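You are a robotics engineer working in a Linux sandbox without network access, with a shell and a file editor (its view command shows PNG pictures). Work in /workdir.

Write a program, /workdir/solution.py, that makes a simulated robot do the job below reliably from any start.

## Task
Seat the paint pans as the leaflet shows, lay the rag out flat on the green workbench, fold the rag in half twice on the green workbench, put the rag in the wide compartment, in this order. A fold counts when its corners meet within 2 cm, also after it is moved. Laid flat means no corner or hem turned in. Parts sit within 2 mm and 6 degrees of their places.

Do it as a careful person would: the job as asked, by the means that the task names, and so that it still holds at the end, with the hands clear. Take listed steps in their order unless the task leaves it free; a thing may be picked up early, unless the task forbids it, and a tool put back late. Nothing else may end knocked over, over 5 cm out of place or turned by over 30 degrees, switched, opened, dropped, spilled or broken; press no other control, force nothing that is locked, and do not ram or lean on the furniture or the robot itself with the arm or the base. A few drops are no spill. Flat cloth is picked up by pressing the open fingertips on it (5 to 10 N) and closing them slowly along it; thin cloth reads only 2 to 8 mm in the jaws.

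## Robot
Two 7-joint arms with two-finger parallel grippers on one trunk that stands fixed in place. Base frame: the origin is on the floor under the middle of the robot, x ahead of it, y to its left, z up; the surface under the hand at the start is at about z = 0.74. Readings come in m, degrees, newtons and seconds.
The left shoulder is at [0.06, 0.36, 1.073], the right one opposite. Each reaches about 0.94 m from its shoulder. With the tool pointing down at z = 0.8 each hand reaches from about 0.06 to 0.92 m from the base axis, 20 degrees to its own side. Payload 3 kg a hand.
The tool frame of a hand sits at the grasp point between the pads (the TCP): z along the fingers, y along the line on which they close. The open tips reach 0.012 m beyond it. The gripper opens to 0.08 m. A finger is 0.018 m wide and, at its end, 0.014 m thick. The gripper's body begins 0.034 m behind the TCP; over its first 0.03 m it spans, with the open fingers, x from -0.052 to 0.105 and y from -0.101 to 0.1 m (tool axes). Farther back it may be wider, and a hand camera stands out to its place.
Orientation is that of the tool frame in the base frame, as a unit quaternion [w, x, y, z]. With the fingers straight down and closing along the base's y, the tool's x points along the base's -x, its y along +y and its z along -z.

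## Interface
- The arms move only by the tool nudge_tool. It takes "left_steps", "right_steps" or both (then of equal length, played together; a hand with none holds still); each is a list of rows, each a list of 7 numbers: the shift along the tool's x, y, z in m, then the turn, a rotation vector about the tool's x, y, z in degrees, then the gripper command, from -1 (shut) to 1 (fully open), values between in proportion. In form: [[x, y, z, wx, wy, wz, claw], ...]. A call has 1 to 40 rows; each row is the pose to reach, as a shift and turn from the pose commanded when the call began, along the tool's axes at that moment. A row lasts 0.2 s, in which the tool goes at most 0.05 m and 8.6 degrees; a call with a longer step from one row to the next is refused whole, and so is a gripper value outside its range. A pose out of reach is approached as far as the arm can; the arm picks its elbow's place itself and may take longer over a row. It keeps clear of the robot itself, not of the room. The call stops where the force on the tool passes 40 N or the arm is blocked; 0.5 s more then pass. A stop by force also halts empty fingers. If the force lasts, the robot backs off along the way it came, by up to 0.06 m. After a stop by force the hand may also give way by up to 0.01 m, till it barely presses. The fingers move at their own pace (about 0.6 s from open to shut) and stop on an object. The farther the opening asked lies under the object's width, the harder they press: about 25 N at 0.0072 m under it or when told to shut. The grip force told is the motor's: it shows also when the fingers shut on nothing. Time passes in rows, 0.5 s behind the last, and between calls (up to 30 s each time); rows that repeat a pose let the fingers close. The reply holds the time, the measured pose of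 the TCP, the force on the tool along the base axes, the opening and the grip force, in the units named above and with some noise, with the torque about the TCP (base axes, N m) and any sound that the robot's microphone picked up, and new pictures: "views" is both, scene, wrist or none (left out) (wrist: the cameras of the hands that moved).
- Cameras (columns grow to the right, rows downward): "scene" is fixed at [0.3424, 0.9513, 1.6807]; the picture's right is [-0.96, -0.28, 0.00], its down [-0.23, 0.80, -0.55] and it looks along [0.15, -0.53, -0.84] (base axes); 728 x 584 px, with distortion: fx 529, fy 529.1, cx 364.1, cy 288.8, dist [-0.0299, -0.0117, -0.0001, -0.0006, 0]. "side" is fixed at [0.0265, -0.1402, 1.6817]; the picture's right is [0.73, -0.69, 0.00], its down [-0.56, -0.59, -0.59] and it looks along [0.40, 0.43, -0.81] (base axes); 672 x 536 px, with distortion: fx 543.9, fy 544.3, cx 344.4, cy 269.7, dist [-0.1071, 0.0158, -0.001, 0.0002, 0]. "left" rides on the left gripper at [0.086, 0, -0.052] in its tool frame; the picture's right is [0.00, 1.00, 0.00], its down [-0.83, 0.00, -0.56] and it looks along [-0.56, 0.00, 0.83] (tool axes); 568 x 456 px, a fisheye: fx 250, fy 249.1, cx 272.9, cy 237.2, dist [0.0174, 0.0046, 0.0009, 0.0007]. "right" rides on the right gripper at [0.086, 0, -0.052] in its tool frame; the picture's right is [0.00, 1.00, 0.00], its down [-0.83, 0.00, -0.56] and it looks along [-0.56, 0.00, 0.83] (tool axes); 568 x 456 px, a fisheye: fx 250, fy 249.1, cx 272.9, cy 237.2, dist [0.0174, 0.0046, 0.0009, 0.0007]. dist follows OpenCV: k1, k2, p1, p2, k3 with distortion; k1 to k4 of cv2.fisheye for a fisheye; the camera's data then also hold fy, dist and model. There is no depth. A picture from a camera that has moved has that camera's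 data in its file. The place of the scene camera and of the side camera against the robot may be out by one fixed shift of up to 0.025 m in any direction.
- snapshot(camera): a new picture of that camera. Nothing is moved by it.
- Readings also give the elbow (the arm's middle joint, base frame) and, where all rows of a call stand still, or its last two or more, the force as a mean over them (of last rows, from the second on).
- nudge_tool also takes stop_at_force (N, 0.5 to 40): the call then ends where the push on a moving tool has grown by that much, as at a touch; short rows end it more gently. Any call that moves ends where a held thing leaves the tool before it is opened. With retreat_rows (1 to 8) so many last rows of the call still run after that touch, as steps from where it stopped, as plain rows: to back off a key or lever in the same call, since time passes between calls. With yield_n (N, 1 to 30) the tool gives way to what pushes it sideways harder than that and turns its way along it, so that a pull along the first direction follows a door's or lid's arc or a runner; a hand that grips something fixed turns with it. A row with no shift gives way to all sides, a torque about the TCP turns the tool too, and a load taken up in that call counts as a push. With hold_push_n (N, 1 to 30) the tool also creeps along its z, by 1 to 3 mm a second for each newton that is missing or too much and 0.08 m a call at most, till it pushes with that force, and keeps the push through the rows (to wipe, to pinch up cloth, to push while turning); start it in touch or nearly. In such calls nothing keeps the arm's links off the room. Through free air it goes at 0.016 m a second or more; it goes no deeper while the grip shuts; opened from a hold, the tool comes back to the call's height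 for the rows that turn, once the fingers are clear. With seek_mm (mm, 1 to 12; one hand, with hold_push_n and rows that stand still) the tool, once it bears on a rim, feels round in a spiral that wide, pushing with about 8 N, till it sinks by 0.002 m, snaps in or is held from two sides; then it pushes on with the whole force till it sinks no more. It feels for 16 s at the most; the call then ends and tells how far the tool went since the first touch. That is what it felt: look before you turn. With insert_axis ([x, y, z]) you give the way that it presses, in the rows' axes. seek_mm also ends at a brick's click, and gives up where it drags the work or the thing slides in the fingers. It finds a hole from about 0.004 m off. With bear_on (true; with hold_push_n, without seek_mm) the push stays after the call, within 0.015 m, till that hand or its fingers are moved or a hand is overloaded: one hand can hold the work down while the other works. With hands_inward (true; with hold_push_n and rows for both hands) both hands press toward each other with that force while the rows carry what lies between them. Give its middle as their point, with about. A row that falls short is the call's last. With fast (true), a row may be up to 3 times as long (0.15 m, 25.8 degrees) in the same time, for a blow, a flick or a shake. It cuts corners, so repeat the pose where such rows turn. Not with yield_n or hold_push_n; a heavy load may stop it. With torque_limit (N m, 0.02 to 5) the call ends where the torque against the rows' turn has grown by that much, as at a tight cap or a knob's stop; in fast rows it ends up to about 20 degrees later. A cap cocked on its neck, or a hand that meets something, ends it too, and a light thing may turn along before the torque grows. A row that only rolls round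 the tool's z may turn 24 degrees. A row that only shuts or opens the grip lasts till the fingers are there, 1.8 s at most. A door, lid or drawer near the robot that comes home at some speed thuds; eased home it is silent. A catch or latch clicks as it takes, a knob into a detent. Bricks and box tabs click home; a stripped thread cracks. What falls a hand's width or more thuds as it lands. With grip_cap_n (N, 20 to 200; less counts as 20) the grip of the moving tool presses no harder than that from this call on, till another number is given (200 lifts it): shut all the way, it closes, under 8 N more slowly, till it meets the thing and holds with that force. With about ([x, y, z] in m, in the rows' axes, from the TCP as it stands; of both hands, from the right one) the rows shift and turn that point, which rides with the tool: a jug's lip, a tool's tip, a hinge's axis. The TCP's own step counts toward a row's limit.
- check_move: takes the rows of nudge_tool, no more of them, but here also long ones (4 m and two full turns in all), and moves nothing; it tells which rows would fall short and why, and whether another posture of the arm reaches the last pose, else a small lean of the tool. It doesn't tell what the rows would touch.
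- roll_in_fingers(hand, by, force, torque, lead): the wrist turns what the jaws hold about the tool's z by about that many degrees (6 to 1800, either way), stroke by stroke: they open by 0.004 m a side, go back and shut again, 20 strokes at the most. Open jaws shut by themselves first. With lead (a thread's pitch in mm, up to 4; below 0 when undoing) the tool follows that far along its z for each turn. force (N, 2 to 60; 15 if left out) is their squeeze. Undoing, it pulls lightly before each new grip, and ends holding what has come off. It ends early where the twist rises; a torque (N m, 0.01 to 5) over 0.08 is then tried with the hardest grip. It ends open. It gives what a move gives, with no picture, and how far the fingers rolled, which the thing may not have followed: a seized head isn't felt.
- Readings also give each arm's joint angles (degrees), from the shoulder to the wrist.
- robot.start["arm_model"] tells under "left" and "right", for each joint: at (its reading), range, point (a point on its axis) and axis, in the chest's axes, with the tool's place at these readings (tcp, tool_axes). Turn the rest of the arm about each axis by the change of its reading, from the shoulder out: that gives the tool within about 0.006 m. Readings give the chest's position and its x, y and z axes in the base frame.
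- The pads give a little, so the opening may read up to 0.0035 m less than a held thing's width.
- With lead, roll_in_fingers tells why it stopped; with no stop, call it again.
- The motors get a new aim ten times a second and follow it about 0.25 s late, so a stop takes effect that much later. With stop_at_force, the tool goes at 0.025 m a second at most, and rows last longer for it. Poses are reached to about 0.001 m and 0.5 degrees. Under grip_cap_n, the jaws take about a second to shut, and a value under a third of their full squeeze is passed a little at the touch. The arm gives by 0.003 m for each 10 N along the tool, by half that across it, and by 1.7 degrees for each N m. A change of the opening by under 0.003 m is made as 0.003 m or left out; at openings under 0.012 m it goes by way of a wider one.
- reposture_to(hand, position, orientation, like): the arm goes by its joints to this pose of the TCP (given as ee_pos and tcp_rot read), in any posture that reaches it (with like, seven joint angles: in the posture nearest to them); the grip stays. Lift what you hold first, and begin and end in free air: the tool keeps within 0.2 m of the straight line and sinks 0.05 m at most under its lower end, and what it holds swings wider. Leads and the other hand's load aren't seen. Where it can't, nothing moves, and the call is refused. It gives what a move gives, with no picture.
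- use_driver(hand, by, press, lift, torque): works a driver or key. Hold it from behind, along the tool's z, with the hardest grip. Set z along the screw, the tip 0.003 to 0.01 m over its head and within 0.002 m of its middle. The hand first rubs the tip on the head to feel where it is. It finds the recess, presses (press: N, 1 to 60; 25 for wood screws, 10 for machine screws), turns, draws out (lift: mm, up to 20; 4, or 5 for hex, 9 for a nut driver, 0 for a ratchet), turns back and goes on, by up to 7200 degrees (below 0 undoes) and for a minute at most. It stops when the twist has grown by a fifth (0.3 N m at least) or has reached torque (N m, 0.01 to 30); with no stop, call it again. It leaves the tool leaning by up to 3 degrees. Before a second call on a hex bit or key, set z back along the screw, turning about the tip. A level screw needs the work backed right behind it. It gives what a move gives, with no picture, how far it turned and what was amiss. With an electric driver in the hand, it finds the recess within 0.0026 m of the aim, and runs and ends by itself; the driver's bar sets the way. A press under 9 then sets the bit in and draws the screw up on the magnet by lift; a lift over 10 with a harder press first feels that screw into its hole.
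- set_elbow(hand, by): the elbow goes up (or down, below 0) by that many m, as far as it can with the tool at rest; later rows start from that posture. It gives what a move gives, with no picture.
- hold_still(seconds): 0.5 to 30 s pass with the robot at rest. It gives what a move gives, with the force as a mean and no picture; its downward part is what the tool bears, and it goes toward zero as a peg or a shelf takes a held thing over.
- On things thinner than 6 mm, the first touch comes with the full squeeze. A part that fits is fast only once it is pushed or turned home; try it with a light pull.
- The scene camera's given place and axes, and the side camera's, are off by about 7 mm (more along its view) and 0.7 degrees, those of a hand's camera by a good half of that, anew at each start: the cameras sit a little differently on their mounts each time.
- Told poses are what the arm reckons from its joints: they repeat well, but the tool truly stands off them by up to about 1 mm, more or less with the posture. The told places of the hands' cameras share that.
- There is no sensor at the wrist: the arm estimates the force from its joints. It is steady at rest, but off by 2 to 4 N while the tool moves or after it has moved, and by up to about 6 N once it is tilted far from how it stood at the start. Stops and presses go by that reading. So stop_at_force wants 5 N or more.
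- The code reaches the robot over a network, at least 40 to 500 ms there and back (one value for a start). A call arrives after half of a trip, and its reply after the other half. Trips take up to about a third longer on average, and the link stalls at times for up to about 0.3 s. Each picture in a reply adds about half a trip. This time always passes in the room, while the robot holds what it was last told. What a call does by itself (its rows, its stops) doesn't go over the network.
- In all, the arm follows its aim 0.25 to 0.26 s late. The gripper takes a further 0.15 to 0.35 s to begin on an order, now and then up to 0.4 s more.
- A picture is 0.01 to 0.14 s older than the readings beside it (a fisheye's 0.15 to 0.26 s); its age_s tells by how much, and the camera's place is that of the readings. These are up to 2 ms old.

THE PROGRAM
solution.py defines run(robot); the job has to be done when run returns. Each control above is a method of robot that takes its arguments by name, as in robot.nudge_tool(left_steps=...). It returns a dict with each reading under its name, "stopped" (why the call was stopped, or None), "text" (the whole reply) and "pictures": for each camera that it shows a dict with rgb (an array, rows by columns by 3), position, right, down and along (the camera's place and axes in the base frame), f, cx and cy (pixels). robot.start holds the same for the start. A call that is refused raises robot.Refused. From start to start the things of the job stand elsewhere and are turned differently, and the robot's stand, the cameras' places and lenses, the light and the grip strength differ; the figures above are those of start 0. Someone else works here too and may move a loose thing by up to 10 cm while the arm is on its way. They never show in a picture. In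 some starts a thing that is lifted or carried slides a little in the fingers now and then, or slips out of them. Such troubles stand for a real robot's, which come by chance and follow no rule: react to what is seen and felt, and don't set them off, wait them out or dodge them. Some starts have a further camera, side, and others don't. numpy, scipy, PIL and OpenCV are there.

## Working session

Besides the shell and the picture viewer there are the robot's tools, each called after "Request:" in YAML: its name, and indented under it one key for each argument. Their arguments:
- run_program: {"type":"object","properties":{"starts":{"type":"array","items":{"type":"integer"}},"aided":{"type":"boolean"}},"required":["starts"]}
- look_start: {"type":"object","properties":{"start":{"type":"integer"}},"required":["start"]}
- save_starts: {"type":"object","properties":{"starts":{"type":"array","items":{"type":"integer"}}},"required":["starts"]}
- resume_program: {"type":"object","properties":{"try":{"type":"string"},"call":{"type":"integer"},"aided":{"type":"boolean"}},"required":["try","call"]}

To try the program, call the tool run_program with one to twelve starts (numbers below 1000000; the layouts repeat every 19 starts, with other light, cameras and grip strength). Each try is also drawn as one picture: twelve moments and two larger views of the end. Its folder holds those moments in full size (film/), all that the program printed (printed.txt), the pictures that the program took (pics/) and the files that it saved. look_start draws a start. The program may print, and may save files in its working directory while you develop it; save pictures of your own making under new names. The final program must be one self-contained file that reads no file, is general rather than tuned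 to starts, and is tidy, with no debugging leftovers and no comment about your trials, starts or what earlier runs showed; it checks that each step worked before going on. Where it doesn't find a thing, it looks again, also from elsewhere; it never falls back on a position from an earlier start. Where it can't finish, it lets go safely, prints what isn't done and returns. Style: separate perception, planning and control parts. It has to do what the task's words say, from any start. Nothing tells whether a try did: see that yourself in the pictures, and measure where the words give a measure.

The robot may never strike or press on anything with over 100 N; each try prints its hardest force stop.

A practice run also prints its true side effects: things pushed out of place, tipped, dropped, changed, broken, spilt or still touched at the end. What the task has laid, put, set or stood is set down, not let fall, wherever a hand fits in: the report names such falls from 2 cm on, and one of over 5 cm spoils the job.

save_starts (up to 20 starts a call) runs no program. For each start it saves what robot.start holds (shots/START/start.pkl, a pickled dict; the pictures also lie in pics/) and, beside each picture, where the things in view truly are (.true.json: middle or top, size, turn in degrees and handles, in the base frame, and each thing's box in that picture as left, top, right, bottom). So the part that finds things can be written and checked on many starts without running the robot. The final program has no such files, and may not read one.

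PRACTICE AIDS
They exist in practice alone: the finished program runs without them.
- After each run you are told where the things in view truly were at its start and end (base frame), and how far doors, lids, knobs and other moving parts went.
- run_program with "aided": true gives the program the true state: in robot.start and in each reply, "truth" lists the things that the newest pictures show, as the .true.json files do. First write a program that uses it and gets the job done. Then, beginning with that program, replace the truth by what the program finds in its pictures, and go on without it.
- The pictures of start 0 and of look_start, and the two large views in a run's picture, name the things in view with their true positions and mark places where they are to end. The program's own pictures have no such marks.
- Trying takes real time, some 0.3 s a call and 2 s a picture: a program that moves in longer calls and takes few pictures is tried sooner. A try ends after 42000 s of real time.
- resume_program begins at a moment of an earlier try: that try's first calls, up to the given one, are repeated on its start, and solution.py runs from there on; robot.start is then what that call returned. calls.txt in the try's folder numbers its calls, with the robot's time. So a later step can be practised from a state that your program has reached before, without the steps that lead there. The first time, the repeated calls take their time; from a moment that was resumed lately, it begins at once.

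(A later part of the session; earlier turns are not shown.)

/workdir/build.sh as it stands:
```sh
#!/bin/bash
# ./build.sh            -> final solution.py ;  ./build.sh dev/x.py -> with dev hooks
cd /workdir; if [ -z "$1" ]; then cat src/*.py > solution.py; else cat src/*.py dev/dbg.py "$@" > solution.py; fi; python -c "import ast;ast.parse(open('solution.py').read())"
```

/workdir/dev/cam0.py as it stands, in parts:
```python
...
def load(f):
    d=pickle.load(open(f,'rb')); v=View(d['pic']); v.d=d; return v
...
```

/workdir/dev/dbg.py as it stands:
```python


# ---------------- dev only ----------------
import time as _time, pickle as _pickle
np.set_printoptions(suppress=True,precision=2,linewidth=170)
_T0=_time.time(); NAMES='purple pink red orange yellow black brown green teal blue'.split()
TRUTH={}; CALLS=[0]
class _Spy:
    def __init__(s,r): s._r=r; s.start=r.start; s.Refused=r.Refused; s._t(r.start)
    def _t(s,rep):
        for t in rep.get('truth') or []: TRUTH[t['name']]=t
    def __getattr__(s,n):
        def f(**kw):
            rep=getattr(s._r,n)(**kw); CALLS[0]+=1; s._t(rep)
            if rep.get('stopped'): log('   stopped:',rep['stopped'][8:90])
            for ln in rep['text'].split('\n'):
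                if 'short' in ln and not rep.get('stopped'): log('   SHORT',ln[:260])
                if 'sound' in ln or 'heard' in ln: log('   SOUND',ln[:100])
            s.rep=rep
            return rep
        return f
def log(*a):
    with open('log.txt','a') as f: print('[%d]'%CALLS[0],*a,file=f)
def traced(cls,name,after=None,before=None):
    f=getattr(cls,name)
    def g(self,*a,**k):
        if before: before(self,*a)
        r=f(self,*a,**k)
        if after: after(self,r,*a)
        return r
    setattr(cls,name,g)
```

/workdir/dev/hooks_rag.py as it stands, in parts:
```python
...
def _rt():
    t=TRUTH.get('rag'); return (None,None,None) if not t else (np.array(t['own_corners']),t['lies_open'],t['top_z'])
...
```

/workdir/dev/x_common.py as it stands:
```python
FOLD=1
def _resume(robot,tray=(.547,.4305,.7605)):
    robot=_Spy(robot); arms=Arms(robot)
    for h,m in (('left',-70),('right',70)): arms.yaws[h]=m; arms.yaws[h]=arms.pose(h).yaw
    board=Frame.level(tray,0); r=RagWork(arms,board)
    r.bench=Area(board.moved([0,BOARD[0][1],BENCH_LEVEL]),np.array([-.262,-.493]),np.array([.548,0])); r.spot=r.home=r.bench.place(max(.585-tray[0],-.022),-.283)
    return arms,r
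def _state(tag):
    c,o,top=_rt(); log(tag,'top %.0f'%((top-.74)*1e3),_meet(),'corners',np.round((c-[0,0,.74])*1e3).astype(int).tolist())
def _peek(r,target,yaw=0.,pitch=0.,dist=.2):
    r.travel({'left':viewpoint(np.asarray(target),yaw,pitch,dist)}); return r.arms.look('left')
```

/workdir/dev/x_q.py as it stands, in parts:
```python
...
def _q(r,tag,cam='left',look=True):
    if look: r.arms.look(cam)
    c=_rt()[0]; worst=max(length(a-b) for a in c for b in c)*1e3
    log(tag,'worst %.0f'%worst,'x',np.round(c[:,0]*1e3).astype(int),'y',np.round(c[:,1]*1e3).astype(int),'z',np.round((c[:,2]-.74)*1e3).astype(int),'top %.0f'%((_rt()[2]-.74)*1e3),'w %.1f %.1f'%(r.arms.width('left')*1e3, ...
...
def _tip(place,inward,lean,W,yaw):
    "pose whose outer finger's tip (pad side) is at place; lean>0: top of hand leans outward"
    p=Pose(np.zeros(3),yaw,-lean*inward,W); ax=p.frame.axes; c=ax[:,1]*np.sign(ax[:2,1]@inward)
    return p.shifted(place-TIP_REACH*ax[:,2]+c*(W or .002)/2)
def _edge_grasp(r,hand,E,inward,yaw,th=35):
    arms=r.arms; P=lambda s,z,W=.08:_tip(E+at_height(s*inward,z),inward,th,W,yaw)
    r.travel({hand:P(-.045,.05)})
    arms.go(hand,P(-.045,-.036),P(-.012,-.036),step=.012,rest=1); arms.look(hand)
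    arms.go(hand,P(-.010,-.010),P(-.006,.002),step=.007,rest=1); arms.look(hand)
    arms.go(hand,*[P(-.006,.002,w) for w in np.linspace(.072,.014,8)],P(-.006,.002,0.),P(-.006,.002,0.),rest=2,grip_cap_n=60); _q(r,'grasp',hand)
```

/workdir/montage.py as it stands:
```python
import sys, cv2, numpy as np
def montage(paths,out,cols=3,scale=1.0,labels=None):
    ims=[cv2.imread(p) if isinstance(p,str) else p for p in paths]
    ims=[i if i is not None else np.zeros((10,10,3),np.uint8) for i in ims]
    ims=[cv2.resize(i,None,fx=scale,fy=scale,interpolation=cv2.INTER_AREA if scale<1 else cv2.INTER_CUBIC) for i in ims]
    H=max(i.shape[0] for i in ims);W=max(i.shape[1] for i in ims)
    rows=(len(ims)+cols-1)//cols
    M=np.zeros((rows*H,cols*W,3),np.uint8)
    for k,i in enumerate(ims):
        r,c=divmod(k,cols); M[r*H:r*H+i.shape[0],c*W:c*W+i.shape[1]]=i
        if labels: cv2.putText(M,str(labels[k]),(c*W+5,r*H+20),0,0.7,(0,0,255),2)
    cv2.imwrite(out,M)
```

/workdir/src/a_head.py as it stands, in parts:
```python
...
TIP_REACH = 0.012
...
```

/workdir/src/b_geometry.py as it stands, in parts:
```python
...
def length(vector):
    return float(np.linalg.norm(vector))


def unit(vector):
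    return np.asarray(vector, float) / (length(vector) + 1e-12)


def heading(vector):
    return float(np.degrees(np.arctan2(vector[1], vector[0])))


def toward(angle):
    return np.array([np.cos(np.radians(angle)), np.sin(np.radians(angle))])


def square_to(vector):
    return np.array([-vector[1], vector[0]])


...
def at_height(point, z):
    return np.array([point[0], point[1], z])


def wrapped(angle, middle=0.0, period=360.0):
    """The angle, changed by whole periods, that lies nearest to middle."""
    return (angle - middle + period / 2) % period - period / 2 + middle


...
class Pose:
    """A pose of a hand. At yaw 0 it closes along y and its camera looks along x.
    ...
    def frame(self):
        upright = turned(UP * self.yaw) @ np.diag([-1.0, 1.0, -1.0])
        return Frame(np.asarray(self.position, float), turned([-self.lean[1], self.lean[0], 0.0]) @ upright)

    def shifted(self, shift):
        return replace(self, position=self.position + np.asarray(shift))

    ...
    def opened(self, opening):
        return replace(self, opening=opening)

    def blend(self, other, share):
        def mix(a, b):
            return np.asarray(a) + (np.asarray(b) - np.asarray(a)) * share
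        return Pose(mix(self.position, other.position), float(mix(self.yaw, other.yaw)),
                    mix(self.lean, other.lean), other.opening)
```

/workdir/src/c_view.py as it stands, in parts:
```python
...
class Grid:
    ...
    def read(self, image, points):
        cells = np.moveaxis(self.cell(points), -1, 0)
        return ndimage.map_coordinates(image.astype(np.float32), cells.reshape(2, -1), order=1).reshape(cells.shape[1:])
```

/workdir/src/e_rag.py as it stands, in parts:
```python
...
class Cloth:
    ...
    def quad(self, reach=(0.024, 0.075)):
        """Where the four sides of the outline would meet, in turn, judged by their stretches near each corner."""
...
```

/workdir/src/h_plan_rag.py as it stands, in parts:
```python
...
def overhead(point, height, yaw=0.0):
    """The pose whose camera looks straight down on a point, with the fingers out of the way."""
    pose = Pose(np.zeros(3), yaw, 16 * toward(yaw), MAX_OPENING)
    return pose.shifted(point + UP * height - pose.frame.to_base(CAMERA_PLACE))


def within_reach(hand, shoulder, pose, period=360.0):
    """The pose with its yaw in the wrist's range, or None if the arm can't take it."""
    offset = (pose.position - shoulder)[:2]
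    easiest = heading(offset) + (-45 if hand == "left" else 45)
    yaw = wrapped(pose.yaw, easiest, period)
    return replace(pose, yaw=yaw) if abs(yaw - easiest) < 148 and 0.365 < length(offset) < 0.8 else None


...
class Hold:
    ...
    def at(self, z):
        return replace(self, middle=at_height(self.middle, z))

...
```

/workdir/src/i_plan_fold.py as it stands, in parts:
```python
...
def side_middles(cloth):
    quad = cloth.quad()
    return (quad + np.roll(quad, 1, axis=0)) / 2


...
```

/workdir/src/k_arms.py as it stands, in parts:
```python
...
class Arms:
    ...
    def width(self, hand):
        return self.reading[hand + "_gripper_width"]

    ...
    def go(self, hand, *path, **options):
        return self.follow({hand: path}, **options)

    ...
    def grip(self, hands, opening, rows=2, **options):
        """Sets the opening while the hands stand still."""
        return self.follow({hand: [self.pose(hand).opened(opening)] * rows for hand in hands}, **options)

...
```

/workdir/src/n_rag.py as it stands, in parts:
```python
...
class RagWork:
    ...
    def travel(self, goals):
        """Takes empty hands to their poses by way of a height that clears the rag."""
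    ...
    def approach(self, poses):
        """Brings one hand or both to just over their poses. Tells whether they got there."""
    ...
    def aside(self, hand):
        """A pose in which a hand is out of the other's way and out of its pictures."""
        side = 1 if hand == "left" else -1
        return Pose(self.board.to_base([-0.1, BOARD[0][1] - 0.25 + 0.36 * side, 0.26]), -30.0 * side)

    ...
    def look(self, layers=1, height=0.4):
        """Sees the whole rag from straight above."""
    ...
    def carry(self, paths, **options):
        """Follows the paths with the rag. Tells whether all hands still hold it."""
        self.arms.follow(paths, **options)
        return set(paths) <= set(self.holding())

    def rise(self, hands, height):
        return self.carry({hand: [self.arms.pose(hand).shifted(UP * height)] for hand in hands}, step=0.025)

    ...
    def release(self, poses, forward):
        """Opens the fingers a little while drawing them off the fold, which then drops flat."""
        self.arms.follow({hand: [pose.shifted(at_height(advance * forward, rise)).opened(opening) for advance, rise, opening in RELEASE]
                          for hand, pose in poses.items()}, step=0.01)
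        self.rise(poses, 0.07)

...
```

Request:
resume_program:
  try: "027_start1"
  call: 100
  aided: true

```text
start 1: the program ran to its end; ended at 351 s after 34 calls; force stops 0; side effects: none; picture: runs/037_start1/film.png
truly, at the start (base frame, m): yellow paint pan middle [0.408, 0.63, 0.756], turned 1.0 degrees; orange paint pan middle [0.33, 0.54, 0.756], turned 36.0 degrees; red paint pan middle [0.408, 0.466, 0.756], turned 0.0 degrees; pink paint pan middle [0.315, 0.387, 0.755], turned 90.0 degrees; purple paint pan middle [0.321, 0.699, 0.756], turned -43.0 degrees; blue paint pan middle [0.408, 0.384, 0.756], turned 3.0 degrees; teal paint pan middle [0.408, 0.548, 0.756], turned -3.0 degrees; green paint pan middle [0.345, 0.466, 0.756], turned -1.0 degrees; brown paint pan middle [0.345, 0.63, 0.756], turned 0.0 degrees; black paint pan middle [0.377, 0.76, 0.756], turned 108.0 degrees; rag middle [0.515, 0.011, 0.767], its own corners [[0.563, 0.024, 0.741], [0.497, 0.104, 0.741], [0.566, 0.063, 0.797], [0.497, -0.11, 0.741]], 21% lying open; green workbench top [0.707, 0.518, 0.74], turned 90.0 degrees; wide compartment top [0.577, 0.641, 0.755], turned 90.0 degrees; paint board middle [0.515, 0.548, 0.75], turned -90.0 degrees; sketch box middle [0.577, 0.548, 0.761], turned -90.0 degrees
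truly, at the end (base frame, m): yellow paint pan middle [0.408, 0.63, 0.756], turned 1.0 degrees; orange paint pan middle [0.33, 0.54, 0.756], turned 36.0 degrees; red paint pan middle [0.408, 0.466, 0.756], turned 0.0 degrees; pink paint pan middle [0.315, 0.387, 0.755], turned 90.0 degrees; purple paint pan middle [0.321, 0.699, 0.756], turned -43.0 degrees; blue paint pan middle [0.408, 0.384, 0.756], turned 3.0 degrees; teal paint pan middle [0.408, 0.548, 0.756], turned -3.0 degrees; green paint pan middle [0.345, 0.466, 0.756], turned -1.0 degrees; brown paint pan middle [0.345, 0.63, 0.756], turned 0.0 degrees; black paint pan middle [0.377, 0.76, 0.756], turned 108.0 degrees; rag middle [0.505, 0.019, 0.744], its own corners [[0.434, 0.083, 0.741], [0.432, 0.097, 0.743], [0.427, 0.105, 0.741], [0.429, 0.079, 0.741]], 27% lying open; green workbench top [0.707, 0.518, 0.74], turned 90.0 degrees; wide compartment top [0.577, 0.641, 0.755], turned 90.0 degrees; blue t-shirt middle [0.765, -0.329, 0.735], its own corners (two of the hem, then the upper outer ends) [[0.77, -0.248, 0.702], [0.788, -0.324, 0.701], [0.667, -0.345, 0.701], [0.838, -0.268, 0.703]], the middle of its top edge [0.712, -0.421, 0.702], 17% lying open
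```

```bash
cd /workdir; d=$(ls -d runs/* | tail -1); echo $d; cut -c1-220 $d/log.txt; ls $d/pics | grep png | tail -14 | tr '\n' ' '
```

```text
runs/037_start1
[2] look 0 size 1.02 sides [315 315 322 316]  open 1.0 0.748 d01 313 d32 309 d03 314 d12 314 d02 445 d13 439 t 277.0
[7]   pinch True l [631 151 759] y-90 w2.7 z754 r [ 631 -120  759] y90 w2.9 z754  c0@153 c1@154
[14] look 1 size 0.46 sides [282 158 285 157] cut open 0.51 0.754 d01 310 d32 305 d03 9 d12 8 d02 312 d13 304 t 311.8
[14] == fold1 worst 312 x [433 435 428 428] y [  90 -220 -222   83] z [  1 -16 -14   1] top 14 w 80.0 29.6
[14] quad [[430, -189], [588, -191], [589, 95], [432, 92]]
[15]    SHORT left hand out of reach, approached as far as the arm can: row 10 (row 10: the arm would meet the other arm; short by 0.011 m and 4.0 degrees)
[15] TRAVEL FAILED [('left', '[ 500 -239  898] y-90', '[ 527 -169  966] y-54')]
[24] grasp worst 319 x [434 440 435 429] y [  83 -234 -236   76] z [1 5 6 1] top 34 w 80.0 3.6
[26] mid worst 229 x [434 475 427 429] y [  82 -123  -71   75] z [  1  94 118   1] top 122 w 80.0 2.5
[28] end worst 37 x [434 438 431 429] y [ 83  93 101  77] z [ 1 29 29  1] top 44 w 80.0 2.5
[32] look 2 size 0.27 sides [158 162 159 164]  open 0.27 0.759 d01 14 d32 26 d03 6 d12 10 d02 23 d13 18 t 347.8
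[32] == fold2 worst 26 x [434 432 427 429] y [ 83  97 105  79] z [1 3 1 1] top 19 w 80.0 29.6
130_left.png 132_left.png 146_left.png 148_left.png 153_right.png 155_right.png 157_right.png 159_right.png 161_right.png 166_left.png 168_left.png 
```

```bash
cd /workdir; python - <<'E'
from montage import *
d='runs/037_start1/pics/'; f='146_left 153_right 155_right 157_right 159_right 161_right 166_left 168_left'.split()
montage([d+x+'.png' for x in f],'v/a.png',4,0.7,f)
E
```

```text
(no output)
```

View /workdir/v/a.png

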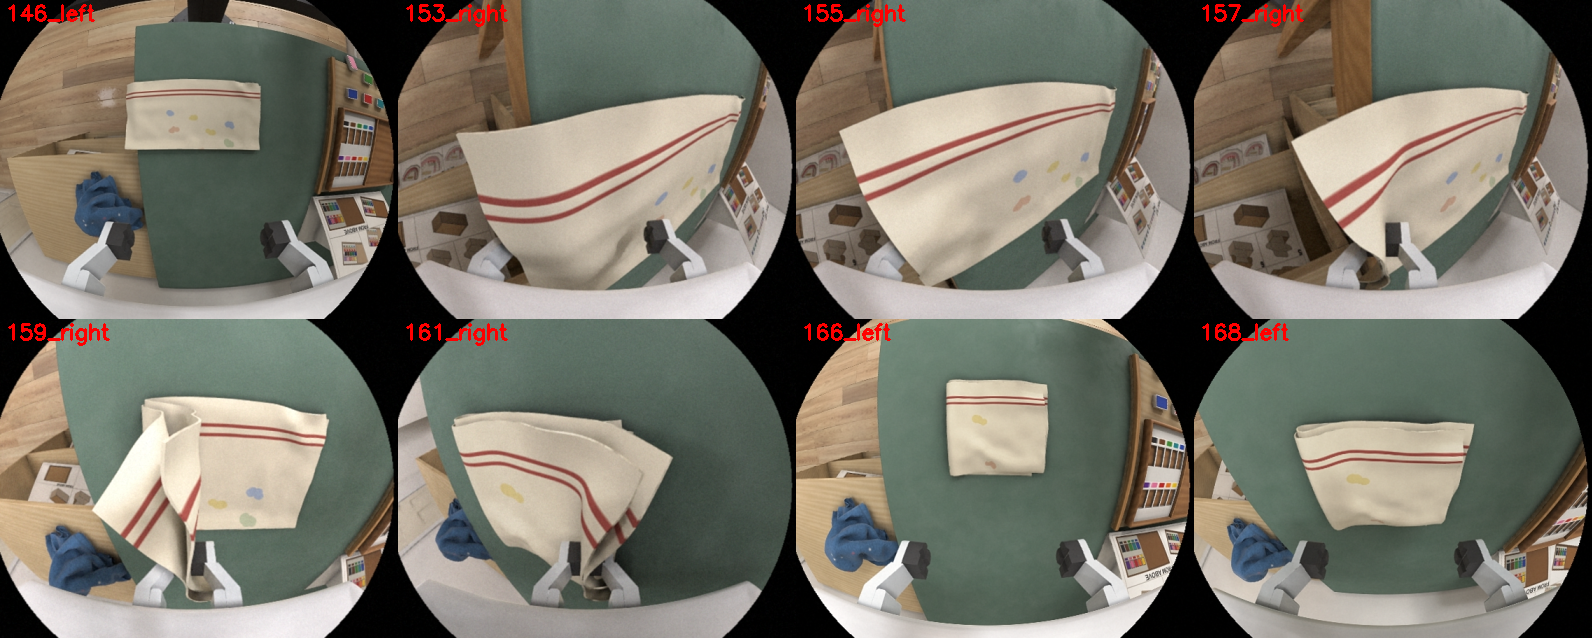

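```bash
cd /workdir
cat >> dev/x_q.py <<'E'
def _fold2(r,inside=.05,e=-.195):
    arms=r.arms; r.arms.look('left'); T=_rt()[0]; x=T[:,0].mean()+inside; inward=toward(90)
    r.travel({'left':r.aside('left').shifted([0,.15,0])})
    _edge_grasp(r,'right',np.array([x,e,.74]),inward,0.)
    T=_rt()[0]; yl=np.sort(T[:,1])[2:].mean(); st=e-.006; end=2*yl-st-.315
    P=lambda u,z,th:_tip(np.array([x,st+(end-st)*u,.74+z]),inward,th,None,0.)
    r.carry({'right':[P(.04,.03,30),P(.25,.075,15),P(.5,.09,0)]},step=.012,rest=1); _q(r,'mid','right')
    r.carry({'right':[P(.75,.065,-15),P(.92,.03,-25),P(1,.016,-25)]},step=.012,rest=2); _q(r,'end','right')
    r.release({'right':arms.pose('right')},inward)
    r.spot=np.array([x,yl-.08,.74]); c=r.look(4,.3); _q(r,'== fold2',look=False); return c
def _rel(r,tag,f,look=True):
    if look: r.arms.look('left')
    c=_rt()[0][[0,3,2,1]]; d=(c-c.mean(0))*1e3; worst=max(length(a-b) for a in d for b in d)
    log(tag,'worst %.0f'%worst,'fwd',np.round(d[:,:2]@f).astype(int),'side',np.round(d[:,:2]@square_to(f)).astype(int),'z',np.round((c[:,2]-.74)*1e3).astype(int),'at',np.round(c.mean(0)[:2]*1e3).astype(int),'top %.0f'%((_rt()[2]-.74)*1e3),'w %.1f'%(r.arms.width('left')*1e3))
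def _scoop(r,c,face,inside=.06,W=.075,lean=3,side=0.,push=7):
    arms=r.arms; mids=side_middles(c); k=int(np.argmax(mids@face)); out=unit(mids[k]-mids[k-2]); _rel(r,'before',out,False)
    pose=within_reach('left',arms.shoulders['left'],Pose(at_height(mids[k]-(inside-W/2)*out+side*square_to(out),.762),heading(out)-90,lean*out,W),180)
    r.approach({'left':pose}); arms.go('left',pose,step=.025); arms.grip(['left'],None,rows=7,hold_push_n=push); p=arms.pose('left')
    arms.go('left',*[p.shifted(at_height(-out*(W-w)/2,0)).opened(w) for w in np.linspace(W-.003,.014,14)],hold_push_n=push,grip_cap_n=60,rest=1); arms.look('left')
    arms.go('left',*[arms.pose('left').shifted(at_height(-out*.003,0)).opened(0.)]*2,hold_push_n=push,grip_cap_n=60); _rel(r,'scooped',out)
    return arms.pose('left'),out
def _unscoop(r,f,W=.075,push=6):
    arms=r.arms; arms.grip(['left'],None,rows=7,hold_push_n=push); p=arms.pose('left'); _rel(r,'pressed',f)
    arms.go('left',*[p.shifted(at_height(f*(w-.008)/2,0)).opened(w) for w in np.linspace(.013,W,14)],rest=2,hold_push_n=push); _rel(r,'spread',f)
    r.rise(['left'],.07)
def _stow(r,p,out,inside,way,S,floor=np.array([.577,.641,.755])):
    f=toward(way); turn=wrapped(way-heading(out)); end=floor[:2]+f*(.079-inside+.004)
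    P=[Pose(at_height(end+a*f,floor[2]+z),p.yaw+turn,l*f) for a,z,l in S]
    r.carry({'left':[p.at(.79),p.shifted(at_height(-out*.05,0)).at(.87),p.shifted(at_height(-out*.07,0)).at(.92)]},step=.015,rest=3); _rel(r,'lifted',out)
    r.carry({'left':P[:1]},step=.025,rest=5); _rel(r,'hang',f)
    r.carry({'left':P[1:-2]},step=.012); _rel(r,'half',f)
    r.carry({'left':P[-2:]},step=.012); return f
def _final(r,f,floor=np.array([.577,.641,.755])):
    r.arms.go('left',overhead(floor,.27),rest=2); _rel(r,'== stowed',f)
E
cat > dev/q2.py <<'E'
def run(robot):
    arms,r=_resume(robot); c=_fold2(r)
    p,out=_scoop(r,c,toward(-90))
    f=_stow(r,p,out,.06,-90,((-.165,.17,0),(-.16,.125,0),(-.10,.10,0),(-.04,.055,3),(0,.024,3)))
    _unscoop(r,f); _final(r,f)
E
./build.sh dev/hooks_rag.py dev/x_common.py dev/x_q.py dev/q2.py
cat > last.py <<'E'
import glob,sys,os
from montage import *
# last.py cols scale [a b] [RUN_start] : log + hand pictures taken by the last run's own program
d=sorted(glob.glob('runs/*'))[-1] if len(sys.argv)<6 else 'runs/'+sys.argv[5]
L=open(d+'/log.txt').read().split('\n'); print(d); print('\n'.join(l[:200] for l in L))
f=sorted([x for x in glob.glob(d+'/pics/*.png') if '/000_' not in x],key=lambda x:int(x.split('/')[-1].split('_')[0]))
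a=int(sys.argv[3]) if len(sys.argv)>3 else -12; b=int(sys.argv[4]) if len(sys.argv)>4 else 999
f=f[a:b]; montage(f,'v/a.png',int(sys.argv[1]),float(sys.argv[2]),[x.split('/')[-1][:-4] for x in f])
E
```

```text
(no output)
```

Request:
resume_program:
  try: "037_start1"
  call: 114
  aided: true

```text
start 1: the program ran to its end; ended at 384 s after 39 calls; force stops 0; side effects: none; picture: runs/038_start1/film.png
truly, at the start (base frame, m): yellow paint pan middle [0.408, 0.63, 0.756], turned 1.0 degrees; orange paint pan middle [0.33, 0.54, 0.756], turned 36.0 degrees; red paint pan middle [0.408, 0.466, 0.756], turned 0.0 degrees; pink paint pan middle [0.315, 0.387, 0.755], turned 90.0 degrees; purple paint pan middle [0.321, 0.699, 0.756], turned -43.0 degrees; blue paint pan middle [0.408, 0.384, 0.756], turned 3.0 degrees; teal paint pan middle [0.408, 0.548, 0.756], turned -3.0 degrees; green paint pan middle [0.345, 0.466, 0.756], turned -1.0 degrees; brown paint pan middle [0.345, 0.63, 0.756], turned 0.0 degrees; black paint pan middle [0.377, 0.76, 0.756], turned 108.0 degrees; rag middle [0.515, 0.011, 0.767], its own corners [[0.563, 0.024, 0.741], [0.497, 0.104, 0.741], [0.566, 0.063, 0.797], [0.497, -0.11, 0.741]], 21% lying open; green workbench top [0.707, 0.518, 0.74], turned 90.0 degrees; wide compartment top [0.577, 0.641, 0.755], turned 90.0 degrees; paint board middle [0.515, 0.548, 0.75], turned -90.0 degrees; sketch box middle [0.577, 0.548, 0.761], turned -90.0 degrees
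truly, at the end (base frame, m): yellow paint pan middle [0.408, 0.63, 0.756], turned 1.0 degrees; orange paint pan middle [0.33, 0.54, 0.756], turned 36.0 degrees; red paint pan middle [0.408, 0.466, 0.756], turned 0.0 degrees; pink paint pan middle [0.315, 0.387, 0.755], turned 90.0 degrees; purple paint pan middle [0.321, 0.699, 0.756], turned -43.0 degrees; blue paint pan middle [0.408, 0.384, 0.756], turned 3.0 degrees; teal paint pan middle [0.408, 0.548, 0.756], turned -3.0 degrees; green paint pan middle [0.345, 0.466, 0.756], turned -1.0 degrees; brown paint pan middle [0.345, 0.63, 0.756], turned 0.0 degrees; black paint pan middle [0.377, 0.76, 0.756], turned 108.0 degrees; rag middle [0.574, 0.651, 0.76], its own corners [[0.506, 0.731, 0.756], [0.503, 0.715, 0.762], [0.502, 0.728, 0.759], [0.499, 0.724, 0.756]], 25% lying open; green workbench top [0.707, 0.518, 0.74], turned 90.0 degrees; wide compartment top [0.577, 0.619, 0.755], turned 90.0 degrees; sketch box middle [0.577, 0.525, 0.761], turned -90.0 degrees; paint leaflet middle [0.828, 0.502, 0.873], turned -92.0 degrees; paint board middle [0.515, 0.548, 0.75], turned -90.0 degrees
```

```bash
cd /workdir; python last.py 4 0.6 -12
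```

```text
runs/038_start1
[9] grasp worst 315 x [432 438 432 427] y [  83 -229 -231   76] z [ 1 16 23  1] top 32 w 80.0 3.6
[11] mid worst 204 x [432 435 428 427] y [ 82 -88 -82  75] z [  1 114 120   1] top 120 w 80.0 2.5
[13] end worst 47 x [432 435 429 427] y [84 60 67 78] z [ 1 41 42  1] top 45 w 80.0 2.5
[17] look 0 size 0.25 sides [158 158 160 162]  open 0.27 0.767 d01 12 d32 7 d03 8 d12 12 d02 4 d13 11 t 343.9
[17] == fold2 worst 12 x [432 435 429 427] y [89 80 89 83] z [1 8 4 1] top 27 w 80.0 29.6
[17] before worst 12 fwd [-4  2 -4  5] side [ 1 -4 -2  4] z [1 1 4 8] at [431  85] top 27 w 80.0
[25] scooped worst 13 fwd [-4  1 -4  6] side [ 0 -3 -2  5] z [1 1 4 8] at [430  88] top 43 w 7.3
[27] lifted worst 42 fwd [ 12   9 -10 -11] side [ 4 -3 -2  2] z [30 50 48 65] at [445  73] top 199 w 6.9
[29] hang worst 43 fwd [ 14   9  -9 -12] side [ 4 -4 -3  3] z [39 59 56 73] at [509 789] top 207 w 6.9
[31] half worst 22 fwd [  8   3 -10   0] side [ 3 -2 -3  1] z [10 18 22 29] at [506 783] top 138 w 6.9
[34] pressed worst 26 fwd [-12   2  -2  13] side [ 4 -3 -1  2] z [16 16 19 23] at [504 731] top 56 w 7.1
[36] spread worst 16 fwd [-6  1 -3  9] side [ 4 -3  0  1] z [16 16 18 22] at [502 725] top 38 w 74.1
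[39] == stowed worst 17 fwd [-7  0 -4  9] side [ 4 -3  0  1] z [16 16 19 22] at [502 724] top 39 w 80.0
```

View /workdir/v/a.png

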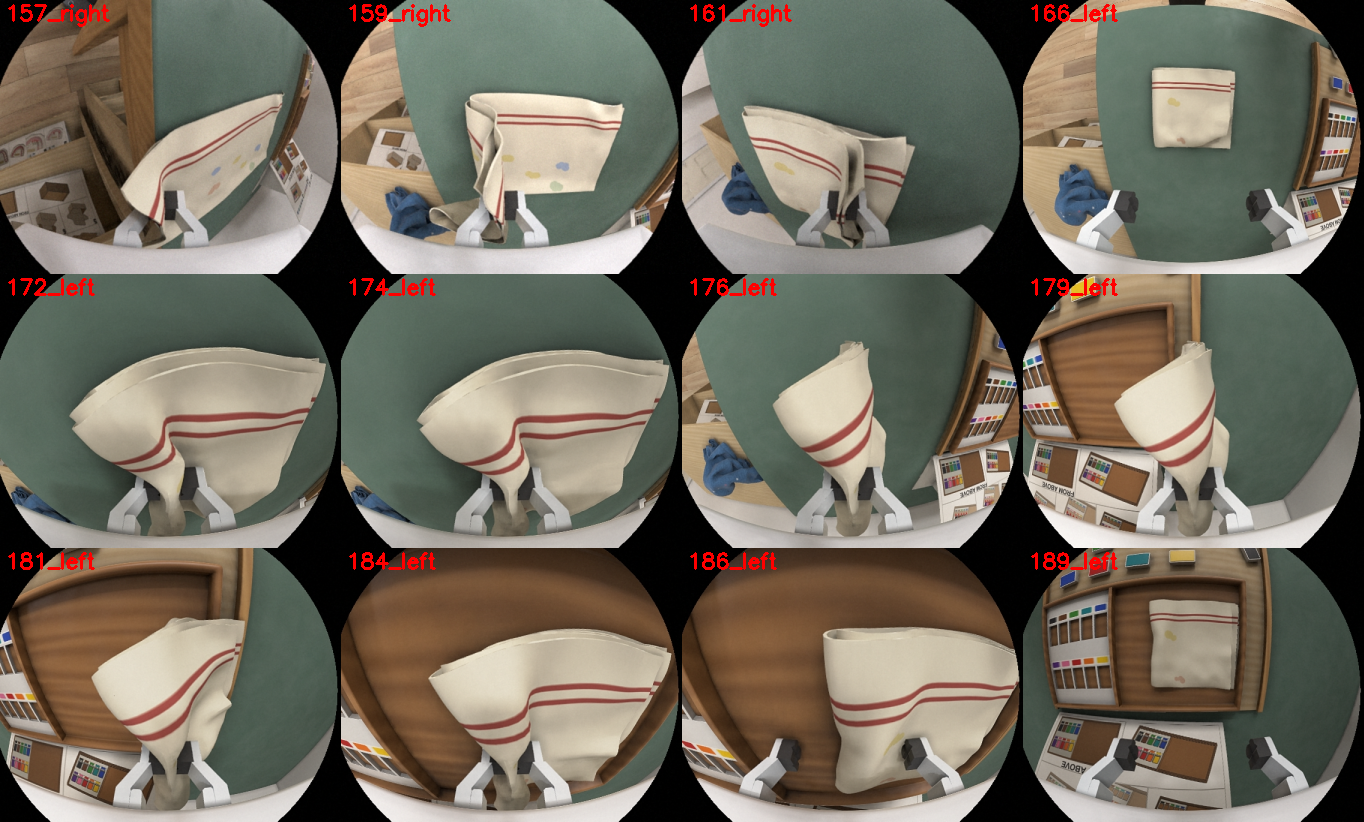

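```bash
cd /workdir; ls runs | tail -2; sed -n '128,156p' runs/038_start1/calls.txt | cut -c1-150; grep -l leaflet shots/1/pics/*.true.json | head -1; python - <<'E'
import json,glob
for f in glob.glob('shots/1/pics/*.true.json'):
    d=json.load(open(f)); d=d if isinstance(d,list) else d.get('things',d)
    for t in d:
        if 'pan' not in t['name'] and t['name']!='rag': print(f[-22:],{k:v for k,v in t.items() if k!='box'})
E
```

```text
037_start1
038_start1
128 338.7 s nudge_tool
129 339.9 s nudge_tool
130 343.9 s nudge_tool
131 344.0 s snapshot
132 346.1 s nudge_tool
133 348.3 s nudge_tool
134 349.5 s nudge_tool
135 351.6 s nudge_tool
136 355.2 s nudge_tool
137 355.3 s snapshot
138 356.4 s nudge_tool
139 356.5 s snapshot
140 360.6 s nudge_tool
141 360.7 s snapshot
142 368.4 s nudge_tool
143 368.5 s snapshot
144 371.4 s nudge_tool
145 371.5 s snapshot
146 374.6 s nudge_tool
147 376.6 s nudge_tool
148 376.7 s snapshot
149 380.6 s nudge_tool
150 380.8 s snapshot
151 382.0 s nudge_tool
152 384.0 s nudge_tool
153 384.1 s snapshot
ics/000_side.true.json {'name': 'green workbench', 'top': [0.707, 0.518, 0.74], 'size': [1.425, 0.845], 'yaw': 90.0}
ics/000_side.true.json {'name': 'wide compartment', 'top': [0.577, 0.641, 0.755], 'size': [0.224, 0.226], 'yaw': 90.0}
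ics/000_side.true.json {'name': 'paint board', 'centre': [0.515, 0.548, 0.75], 'size': [0.5, 0.39, 0.021], 'yaw': -90.0, 'tilt': 0, 'foot_top_z': [0.74, 0.761]}
ics/000_side.true.json {'name': 'sketch box', 'centre': [0.577, 0.548, 0.761], 'size': [0.43, 0.245, 0.024], 'yaw': -90.0, 'tilt': 0, 'foot_top_z': [0.749, 0.773]}
cs/000_scene.true.json {'name': 'green workbench', 'top': [0.707, 0.518, 0.74], 'size': [1.425, 0.845], 'yaw': 90.0}
cs/000_scene.true.json {'name': 'wide compartment', 'top': [0.577, 0.641, 0.755], 'size': [0.224, 0.226], 'yaw': 90.0}
cs/000_scene.true.json {'name': 'paint board', 'centre': [0.515, 0.548, 0.75], 'size': [0.5, 0.39, 0.021], 'yaw': -90.0, 'tilt': 0, 'foot_top_z': [0.74, 0.761]}
cs/000_scene.true.json {'name': 'sketch box', 'centre': [0.577, 0.548, 0.761], 'size': [0.43, 0.245, 0.024], 'yaw': -90.0, 'tilt': 0, 'foot_top_z': [0.749, 0.773]}
cs/000_right.true.json {'name': 'green workbench', 'top': [0.707, 0.518, 0.74], 'size': [1.425, 0.845], 'yaw': 90.0}
cs/000_right.true.json {'name': 'wide compartment', 'top': [0.577, 0.641, 0.755], 'size': [0.224, 0.226], 'yaw': 90.0}
cs/000_right.true.json {'name': 'paint board', 'centre': [0.515, 0.548, 0.75], 'size': [0.5, 0.39, 0.021], 'yaw': -90.0, 'tilt': 0, 'foot_top_z': [0.74, 0.761]}
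cs/000_right.true.json {'name': 'sketch box', 'centre': [0.577, 0.548, 0.761], 'size': [0.43, 0.245, 0.024], 'yaw': -90.0, 'tilt': 0, 'foot_top_z': [0.749, 0.773]}
ics/000_left.true.json {'name': 'green workbench', 'top': [0.707, 0.518, 0.74], 'size': [1.425, 0.845], 'yaw': 90.0}
ics/000_left.true.json {'name': 'wide compartment', 'top': [0.577, 0.641, 0.755], 'size': [0.224, 0.226], 'yaw': 90.0}
ics/000_left.true.json {'name': 'paint board', 'centre': [0.515, 0.548, 0.75], 'size': [0.5, 0.39, 0.021], 'yaw': -90.0, 'tilt': 0, 'foot_top_z': [0.74, 0.761]}
ics/000_left.true.json {'name': 'sketch box', 'centre': [0.577, 0.548, 0.761], 'size': [0.43, 0.245, 0.024], 'yaw': -90.0, 'tilt': 0, 'foot_top_z': [0.749, 0.773]}
```

```bash
cd /workdir; cat >> dev/x_q.py <<'E'
def _pleat(r,B,toA,W=.078,lean=0,push=8):
    arms=r.arms
    pose=within_reach('left',arms.shoulders['left'],Pose(at_height(B+W/2*toA,.762),heading(toA)-90,lean*toA,W),180)
    r.approach({'left':pose}); arms.go('left',pose,step=.025); arms.grip(['left'],None,rows=7,hold_push_n=push); p=arms.pose('left')
    arms.go('left',*[p.shifted(at_height(-toA*(W-w)/2,0)).opened(w) for w in np.linspace(W-.003,.014,14)],hold_push_n=push,grip_cap_n=60,rest=1)
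    arms.go('left',*[arms.pose('left').shifted(at_height(-toA*.003,0)).opened(0.)]*2,hold_push_n=push,grip_cap_n=60); _rel(r,'pleated',-toA)
    return arms.pose('left')
def _hop(r,p,f,S=((-.13,.16),(-.125,.135),(-.07,.095),(-.02,.055),(0,.035),(0,.024))):
    o=lambda a,z: p.shifted(at_height(f*a,0)).at(.74+z)
    r.carry({'left':[o(0,.05),o(-.05,.13),o(-.07,.19)]},step=.015); r.carry({'left':[o(S[0][0],.19)]},step=.02,rest=4); _rel(r,'hang',f)
    r.carry({'left':[o(*s) for s in S]},step=.012)
def _open(r,f,W=.078,push=6):
    arms=r.arms; arms.grip(['left'],None,rows=7,hold_push_n=push); p=arms.pose('left'); _rel(r,'pressed',f)
    arms.go('left',*[p.shifted(at_height(f*(w-.008)/2,0)).opened(w) for w in np.linspace(.013,W,14)],rest=2,hold_push_n=push)
    r.rise(['left'],.07)
def _pad(r):
    r.arms.look('left'); r.spot=at_height(TRUTH['rag']['centre'],.74); c=r.look(4,.3); q=c.quad(); k=np.linalg.norm(q-_rt()[0].mean(0)[:2],axis=1).argmin()
    a,b=unit(q[k-1]-q[k]),unit(q[(k+1)%4]-q[k]); a,b=(a,b) if abs(a[0])>abs(b[0]) else (b,a)
    return c,q[k],a,b
E
cat > dev/q3.py <<'E'
def run(robot):
    arms,r=_resume(robot); c,K,a,b=_pad(r); d=unit(a+b); _rel(r,'== before',-d,False)
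    p=_pleat(r,K+.04*d,d); _hop(r,p,-d); _open(r,d); c,K,a,b=_pad(r); _rel(r,'== diag',-d,False); _rel(r,'   ',b,False)
    pose=Pose(at_height(K+.03*a+.06*b,.762),heading(b)-90+180,opening=.06); pose=within_reach('left',arms.shoulders['left'],pose,180)
    r.approach({'left':pose}); arms.go('left',pose,step=.025); arms.grip(['left'],None,rows=7,hold_push_n=7); p=arms.pose('left')
    arms.go('left',p.shifted([-.05,0,0]),step=.006,hold_push_n=7,rest=1); r.rise(['left'],.06); c,K,a,b=_pad(r); _rel(r,'== dragged',b,False)
E
./build.sh dev/hooks_rag.py dev/x_common.py dev/x_q.py dev/q3.py
```

```text
(no output)
```

Request:
resume_program:
  try: "038_start1"
  call: 131
  aided: true

```text
start 1: the program ran to its end; ended at 408 s after 32 calls; force stops 0; side effects: none; picture: runs/039_start1/film.png
truly, at the start (base frame, m): yellow paint pan middle [0.408, 0.63, 0.756], turned 1.0 degrees; orange paint pan middle [0.33, 0.54, 0.756], turned 36.0 degrees; red paint pan middle [0.408, 0.466, 0.756], turned 0.0 degrees; pink paint pan middle [0.315, 0.387, 0.755], turned 90.0 degrees; purple paint pan middle [0.321, 0.699, 0.756], turned -43.0 degrees; blue paint pan middle [0.408, 0.384, 0.756], turned 3.0 degrees; teal paint pan middle [0.408, 0.548, 0.756], turned -3.0 degrees; green paint pan middle [0.345, 0.466, 0.756], turned -1.0 degrees; brown paint pan middle [0.345, 0.63, 0.756], turned 0.0 degrees; black paint pan middle [0.377, 0.76, 0.756], turned 108.0 degrees; rag middle [0.515, 0.011, 0.767], its own corners [[0.563, 0.024, 0.741], [0.497, 0.104, 0.741], [0.566, 0.063, 0.797], [0.497, -0.11, 0.741]], 21% lying open; green workbench top [0.707, 0.518, 0.74], turned 90.0 degrees; wide compartment top [0.577, 0.641, 0.755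], turned 90.0 degrees; paint board middle [0.515, 0.548, 0.75], turned -90.0 degrees; sketch box middle [0.577, 0.548, 0.761], turned -90.0 degrees
truly, at the end (base frame, m): yellow paint pan middle [0.408, 0.63, 0.756], turned 1.0 degrees; orange paint pan middle [0.33, 0.54, 0.756], turned 36.0 degrees; red paint pan middle [0.408, 0.466, 0.756], turned 0.0 degrees; pink paint pan middle [0.315, 0.387, 0.755], turned 90.0 degrees; purple paint pan middle [0.321, 0.699, 0.756], turned -43.0 degrees; blue paint pan middle [0.408, 0.384, 0.756], turned 3.0 degrees; teal paint pan middle [0.408, 0.548, 0.756], turned -3.0 degrees; green paint pan middle [0.345, 0.466, 0.756], turned -1.0 degrees; brown paint pan middle [0.345, 0.63, 0.756], turned 0.0 degrees; black paint pan middle [0.377, 0.76, 0.756], turned 108.0 degrees; rag middle [0.451, 0.015, 0.747], its own corners [[0.349, 0.028, 0.741], [0.383, 0.082, 0.743], [0.38, 0.088, 0.741], [0.447, 0.024, 0.742]], 25% lying open; green workbench top [0.707, 0.518, 0.74], turned 90.0 degrees; wide compartment top [0.577, 0.641, 0.755], turned 90.0 degrees; blue t-shirt middle [0.765, -0.329, 0.735], its own corners (two of the hem, then the upper outer ends) [[0.77, -0.248, 0.702], [0.788, -0.324, 0.701], [0.667, -0.345, 0.701], [0.838, -0.268, 0.703]], the middle of its top edge [0.712, -0.421, 0.702], 17% lying open
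```

```bash
cd /workdir; python last.py 4 0.6 -8 | grep -v look
```

```text
runs/039_start1
[3] == before worst 12 fwd [ 2  1  4 -7] side [-4  4 -1  1] z [1 1 4 8] at [431  85] top 27 w 80.0
[10] pleated worst 12 fwd [ 1  2  3 -6] side [-4  4 -1  2] z [1 1 9 7] at [434  82] top 44 w 5.0
[13] hang worst 169 fwd [ 53 -31  -9 -14] side [14 -7 -9  2] z [  1 122 139 156] at [528  -6] top 210 w 4.6
[16] pressed worst 95 fwd [-15  53 -24 -14] side [-50  16  17  18] z [1 3 1 6] at [438  60] top 47 w 4.8
[21] == diag worst 98 fwd [  9 -62  30  24] side [ 49 -19 -16 -14] z [1 2 1 3] at [439  55] top 35 w 78.3
[21]     worst 98 fwd [ 16  46 -34 -27] side [-47  46   0   1] z [1 2 1 3] at [439  55] top 35 w 78.3
[32] == dragged worst 98 fwd [ 14  47 -34 -27] side [-47  45   0   1] z [1 2 1 3] at [390  56] top 35 w 80.0
```

View /workdir/v/a.png

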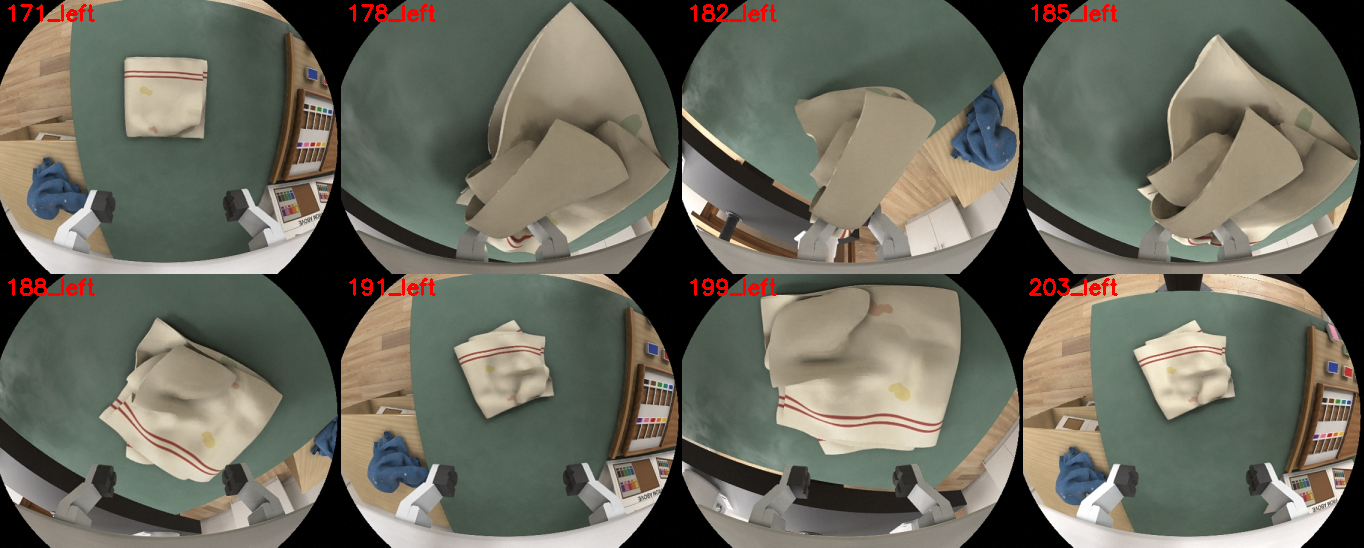

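```bash
cd /workdir
cat >> dev/x_q.py <<'E'
def _drag(r,hand,at,yaw,to,turn,W=.07,push=7):
    arms=r.arms; sh=arms.shoulders[hand]
    mid=within_reach(hand,sh,Pose(at_height((at+to)/2,.762),yaw+turn/2,opening=W),180); pose=replace(mid,position=at_height(at,.762),yaw=mid.yaw-turn/2)
    r.approach({hand:pose}); arms.go(hand,pose,step=.025); arms.grip([hand],None,rows=7,hold_push_n=push); p=arms.pose(hand)
    n=int(max(length(to-at)/.008,abs(turn)/5))+1; q=replace(p,position=at_height(to,p.position[2]),yaw=p.yaw+turn)
    arms.go(hand,*[p.blend(q,k/n) for k in range(1,n+1)],hold_push_n=push,rest=1); r.rise([hand],.06)
def _tip2(place,inward,lean,W,yaw,extra):
    p=Pose(np.zeros(3),yaw,-lean*inward+extra,W); ax=p.frame.axes; c=ax[:,1]*np.sign(ax[:2,1]@inward)
    return p.shifted(place-TIP_REACH*ax[:,2]+c*(W or .002)/2)
def _edge_grasp2(r,hand,E,inward,yaw,extra,th=35):
    arms=r.arms; P=lambda s,z,W=.08:_tip2(E+at_height(s*inward,z),inward,th,W,yaw,extra)
    r.travel({hand:P(-.05,.05)})
    arms.go(hand,P(-.05,-.036),P(-.014,-.036),step=.012,rest=1); arms.look(hand)
    arms.go(hand,P(-.010,-.010),P(-.006,.002),step=.007,rest=1)
    arms.go(hand,*[P(-.006,.002,w) for w in np.linspace(.072,.014,8)],P(-.006,.002,0.),P(-.006,.002,0.),rest=2,grip_cap_n=60); _q(r,'grasp',hand)
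def _corner_stow(r,way=135,floor=np.array([.577,.641,.755]),yaw=-135,a=.034):
    arms=r.arms; p=arms.pose('left'); inward=toward(90); f=toward(way); end=floor[:2]+f*(.111-a)
    up=Pose(p.position+[0,.1,.27],p.yaw); r.carry({'left':[p.shifted([0,0,.03]),p.blend(up,.5).shifted([0,-.02,.02]),up]},step=.018,rest=3); _rel(r,'lifted',inward)
    P=[Pose(at_height(end+s*f,floor[2]+z),yaw,l*f) for s,z,l in ((-.21,.25,15),(-.20,.205,15),(-.11,.165,20),(-.04,.085,25),(-.004,.032,25))]
    r.carry({'left':[up.blend(P[0],.5).at(1.03),P[0]]},step=.03,rest=6); _rel(r,'hang',f)
    r.carry({'left':P[1:3]},step=.012,rest=1); _rel(r,'half',f)
    r.carry({'left':P[3:]},step=.012,rest=1); _rel(r,'down',f)
    r.release({'left':arms.pose('left')},f); _final(r,f)
E
cat > dev/q4.py <<'E'
def run(robot):
    arms,r=_resume(robot); c,K,a,b=_pad(r); d=unit(a+b); _rel(r,'== before',-d,False); e=-.195; M=c.quad().mean(0)
    turn=wrapped(-90-heading(-d)); to=np.array([.41,e-.038+length(K-M)])
    _drag(r,'left',M,heading(a)-90,to,turn); r.spot=at_height(to,.74); r.look(4,.3); _q(r,'== turned',look=False); _rel(r,'   ',toward(-90),False)
    T=_rt()[0].mean(0)
    _edge_grasp2(r,'left',np.array([T[0],e,.74]),toward(90),-180.,np.array([-10.,0]))
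    _corner_stow(r)
E
./build.sh dev/hooks_rag.py dev/x_common.py dev/x_q.py dev/q4.py
```

```text
(no output)
```

Request:
resume_program:
  try: "038_start1"
  call: 131
  aided: true

```text
start 1: the program ran to its end; ended at 401 s after 29 calls; force stops 0; side effects: none; picture: runs/040_start1/film.png
truly, at the start (base frame, m): yellow paint pan middle [0.408, 0.63, 0.756], turned 1.0 degrees; orange paint pan middle [0.33, 0.54, 0.756], turned 36.0 degrees; red paint pan middle [0.408, 0.466, 0.756], turned 0.0 degrees; pink paint pan middle [0.315, 0.387, 0.755], turned 90.0 degrees; purple paint pan middle [0.321, 0.699, 0.756], turned -43.0 degrees; blue paint pan middle [0.408, 0.384, 0.756], turned 3.0 degrees; teal paint pan middle [0.408, 0.548, 0.756], turned -3.0 degrees; green paint pan middle [0.345, 0.466, 0.756], turned -1.0 degrees; brown paint pan middle [0.345, 0.63, 0.756], turned 0.0 degrees; black paint pan middle [0.377, 0.76, 0.756], turned 108.0 degrees; rag middle [0.515, 0.011, 0.767], its own corners [[0.563, 0.024, 0.741], [0.497, 0.104, 0.741], [0.566, 0.063, 0.797], [0.497, -0.11, 0.741]], 21% lying open; green workbench top [0.707, 0.518, 0.74], turned 90.0 degrees; wide compartment top [0.577, 0.641, 0.755], turned 90.0 degrees; paint board middle [0.515, 0.548, 0.75], turned -90.0 degrees; sketch box middle [0.577, 0.548, 0.761], turned -90.0 degrees
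truly, at the end (base frame, m): yellow paint pan middle [0.408, 0.63, 0.756], turned 1.0 degrees; orange paint pan middle [0.33, 0.54, 0.756], turned 36.0 degrees; red paint pan middle [0.408, 0.466, 0.756], turned 0.0 degrees; pink paint pan middle [0.315, 0.387, 0.755], turned 90.0 degrees; purple paint pan middle [0.321, 0.699, 0.756], turned -43.0 degrees; blue paint pan middle [0.408, 0.384, 0.756], turned 3.0 degrees; teal paint pan middle [0.408, 0.548, 0.756], turned -3.0 degrees; green paint pan middle [0.345, 0.466, 0.756], turned -1.0 degrees; brown paint pan middle [0.345, 0.63, 0.756], turned 0.0 degrees; black paint pan middle [0.377, 0.76, 0.756], turned 108.0 degrees; rag middle [0.417, -0.123, 0.744], its own corners [[0.41, -0.226, 0.731], [0.415, -0.221, 0.745], [0.412, -0.23, 0.738], [0.418, -0.226, 0.732]], 27% lying open; green workbench top [0.707, 0.518, 0.74], turned 90.0 degrees; wide compartment top [0.577, 0.641, 0.755], turned 90.0 degrees; sketch box middle [0.577, 0.548, 0.761], turned -90.0 degrees; paint leaflet middle [0.828, 0.502, 0.873], turned -92.0 degrees; paint board middle [0.515, 0.548, 0.75], turned -90.0 degrees
```

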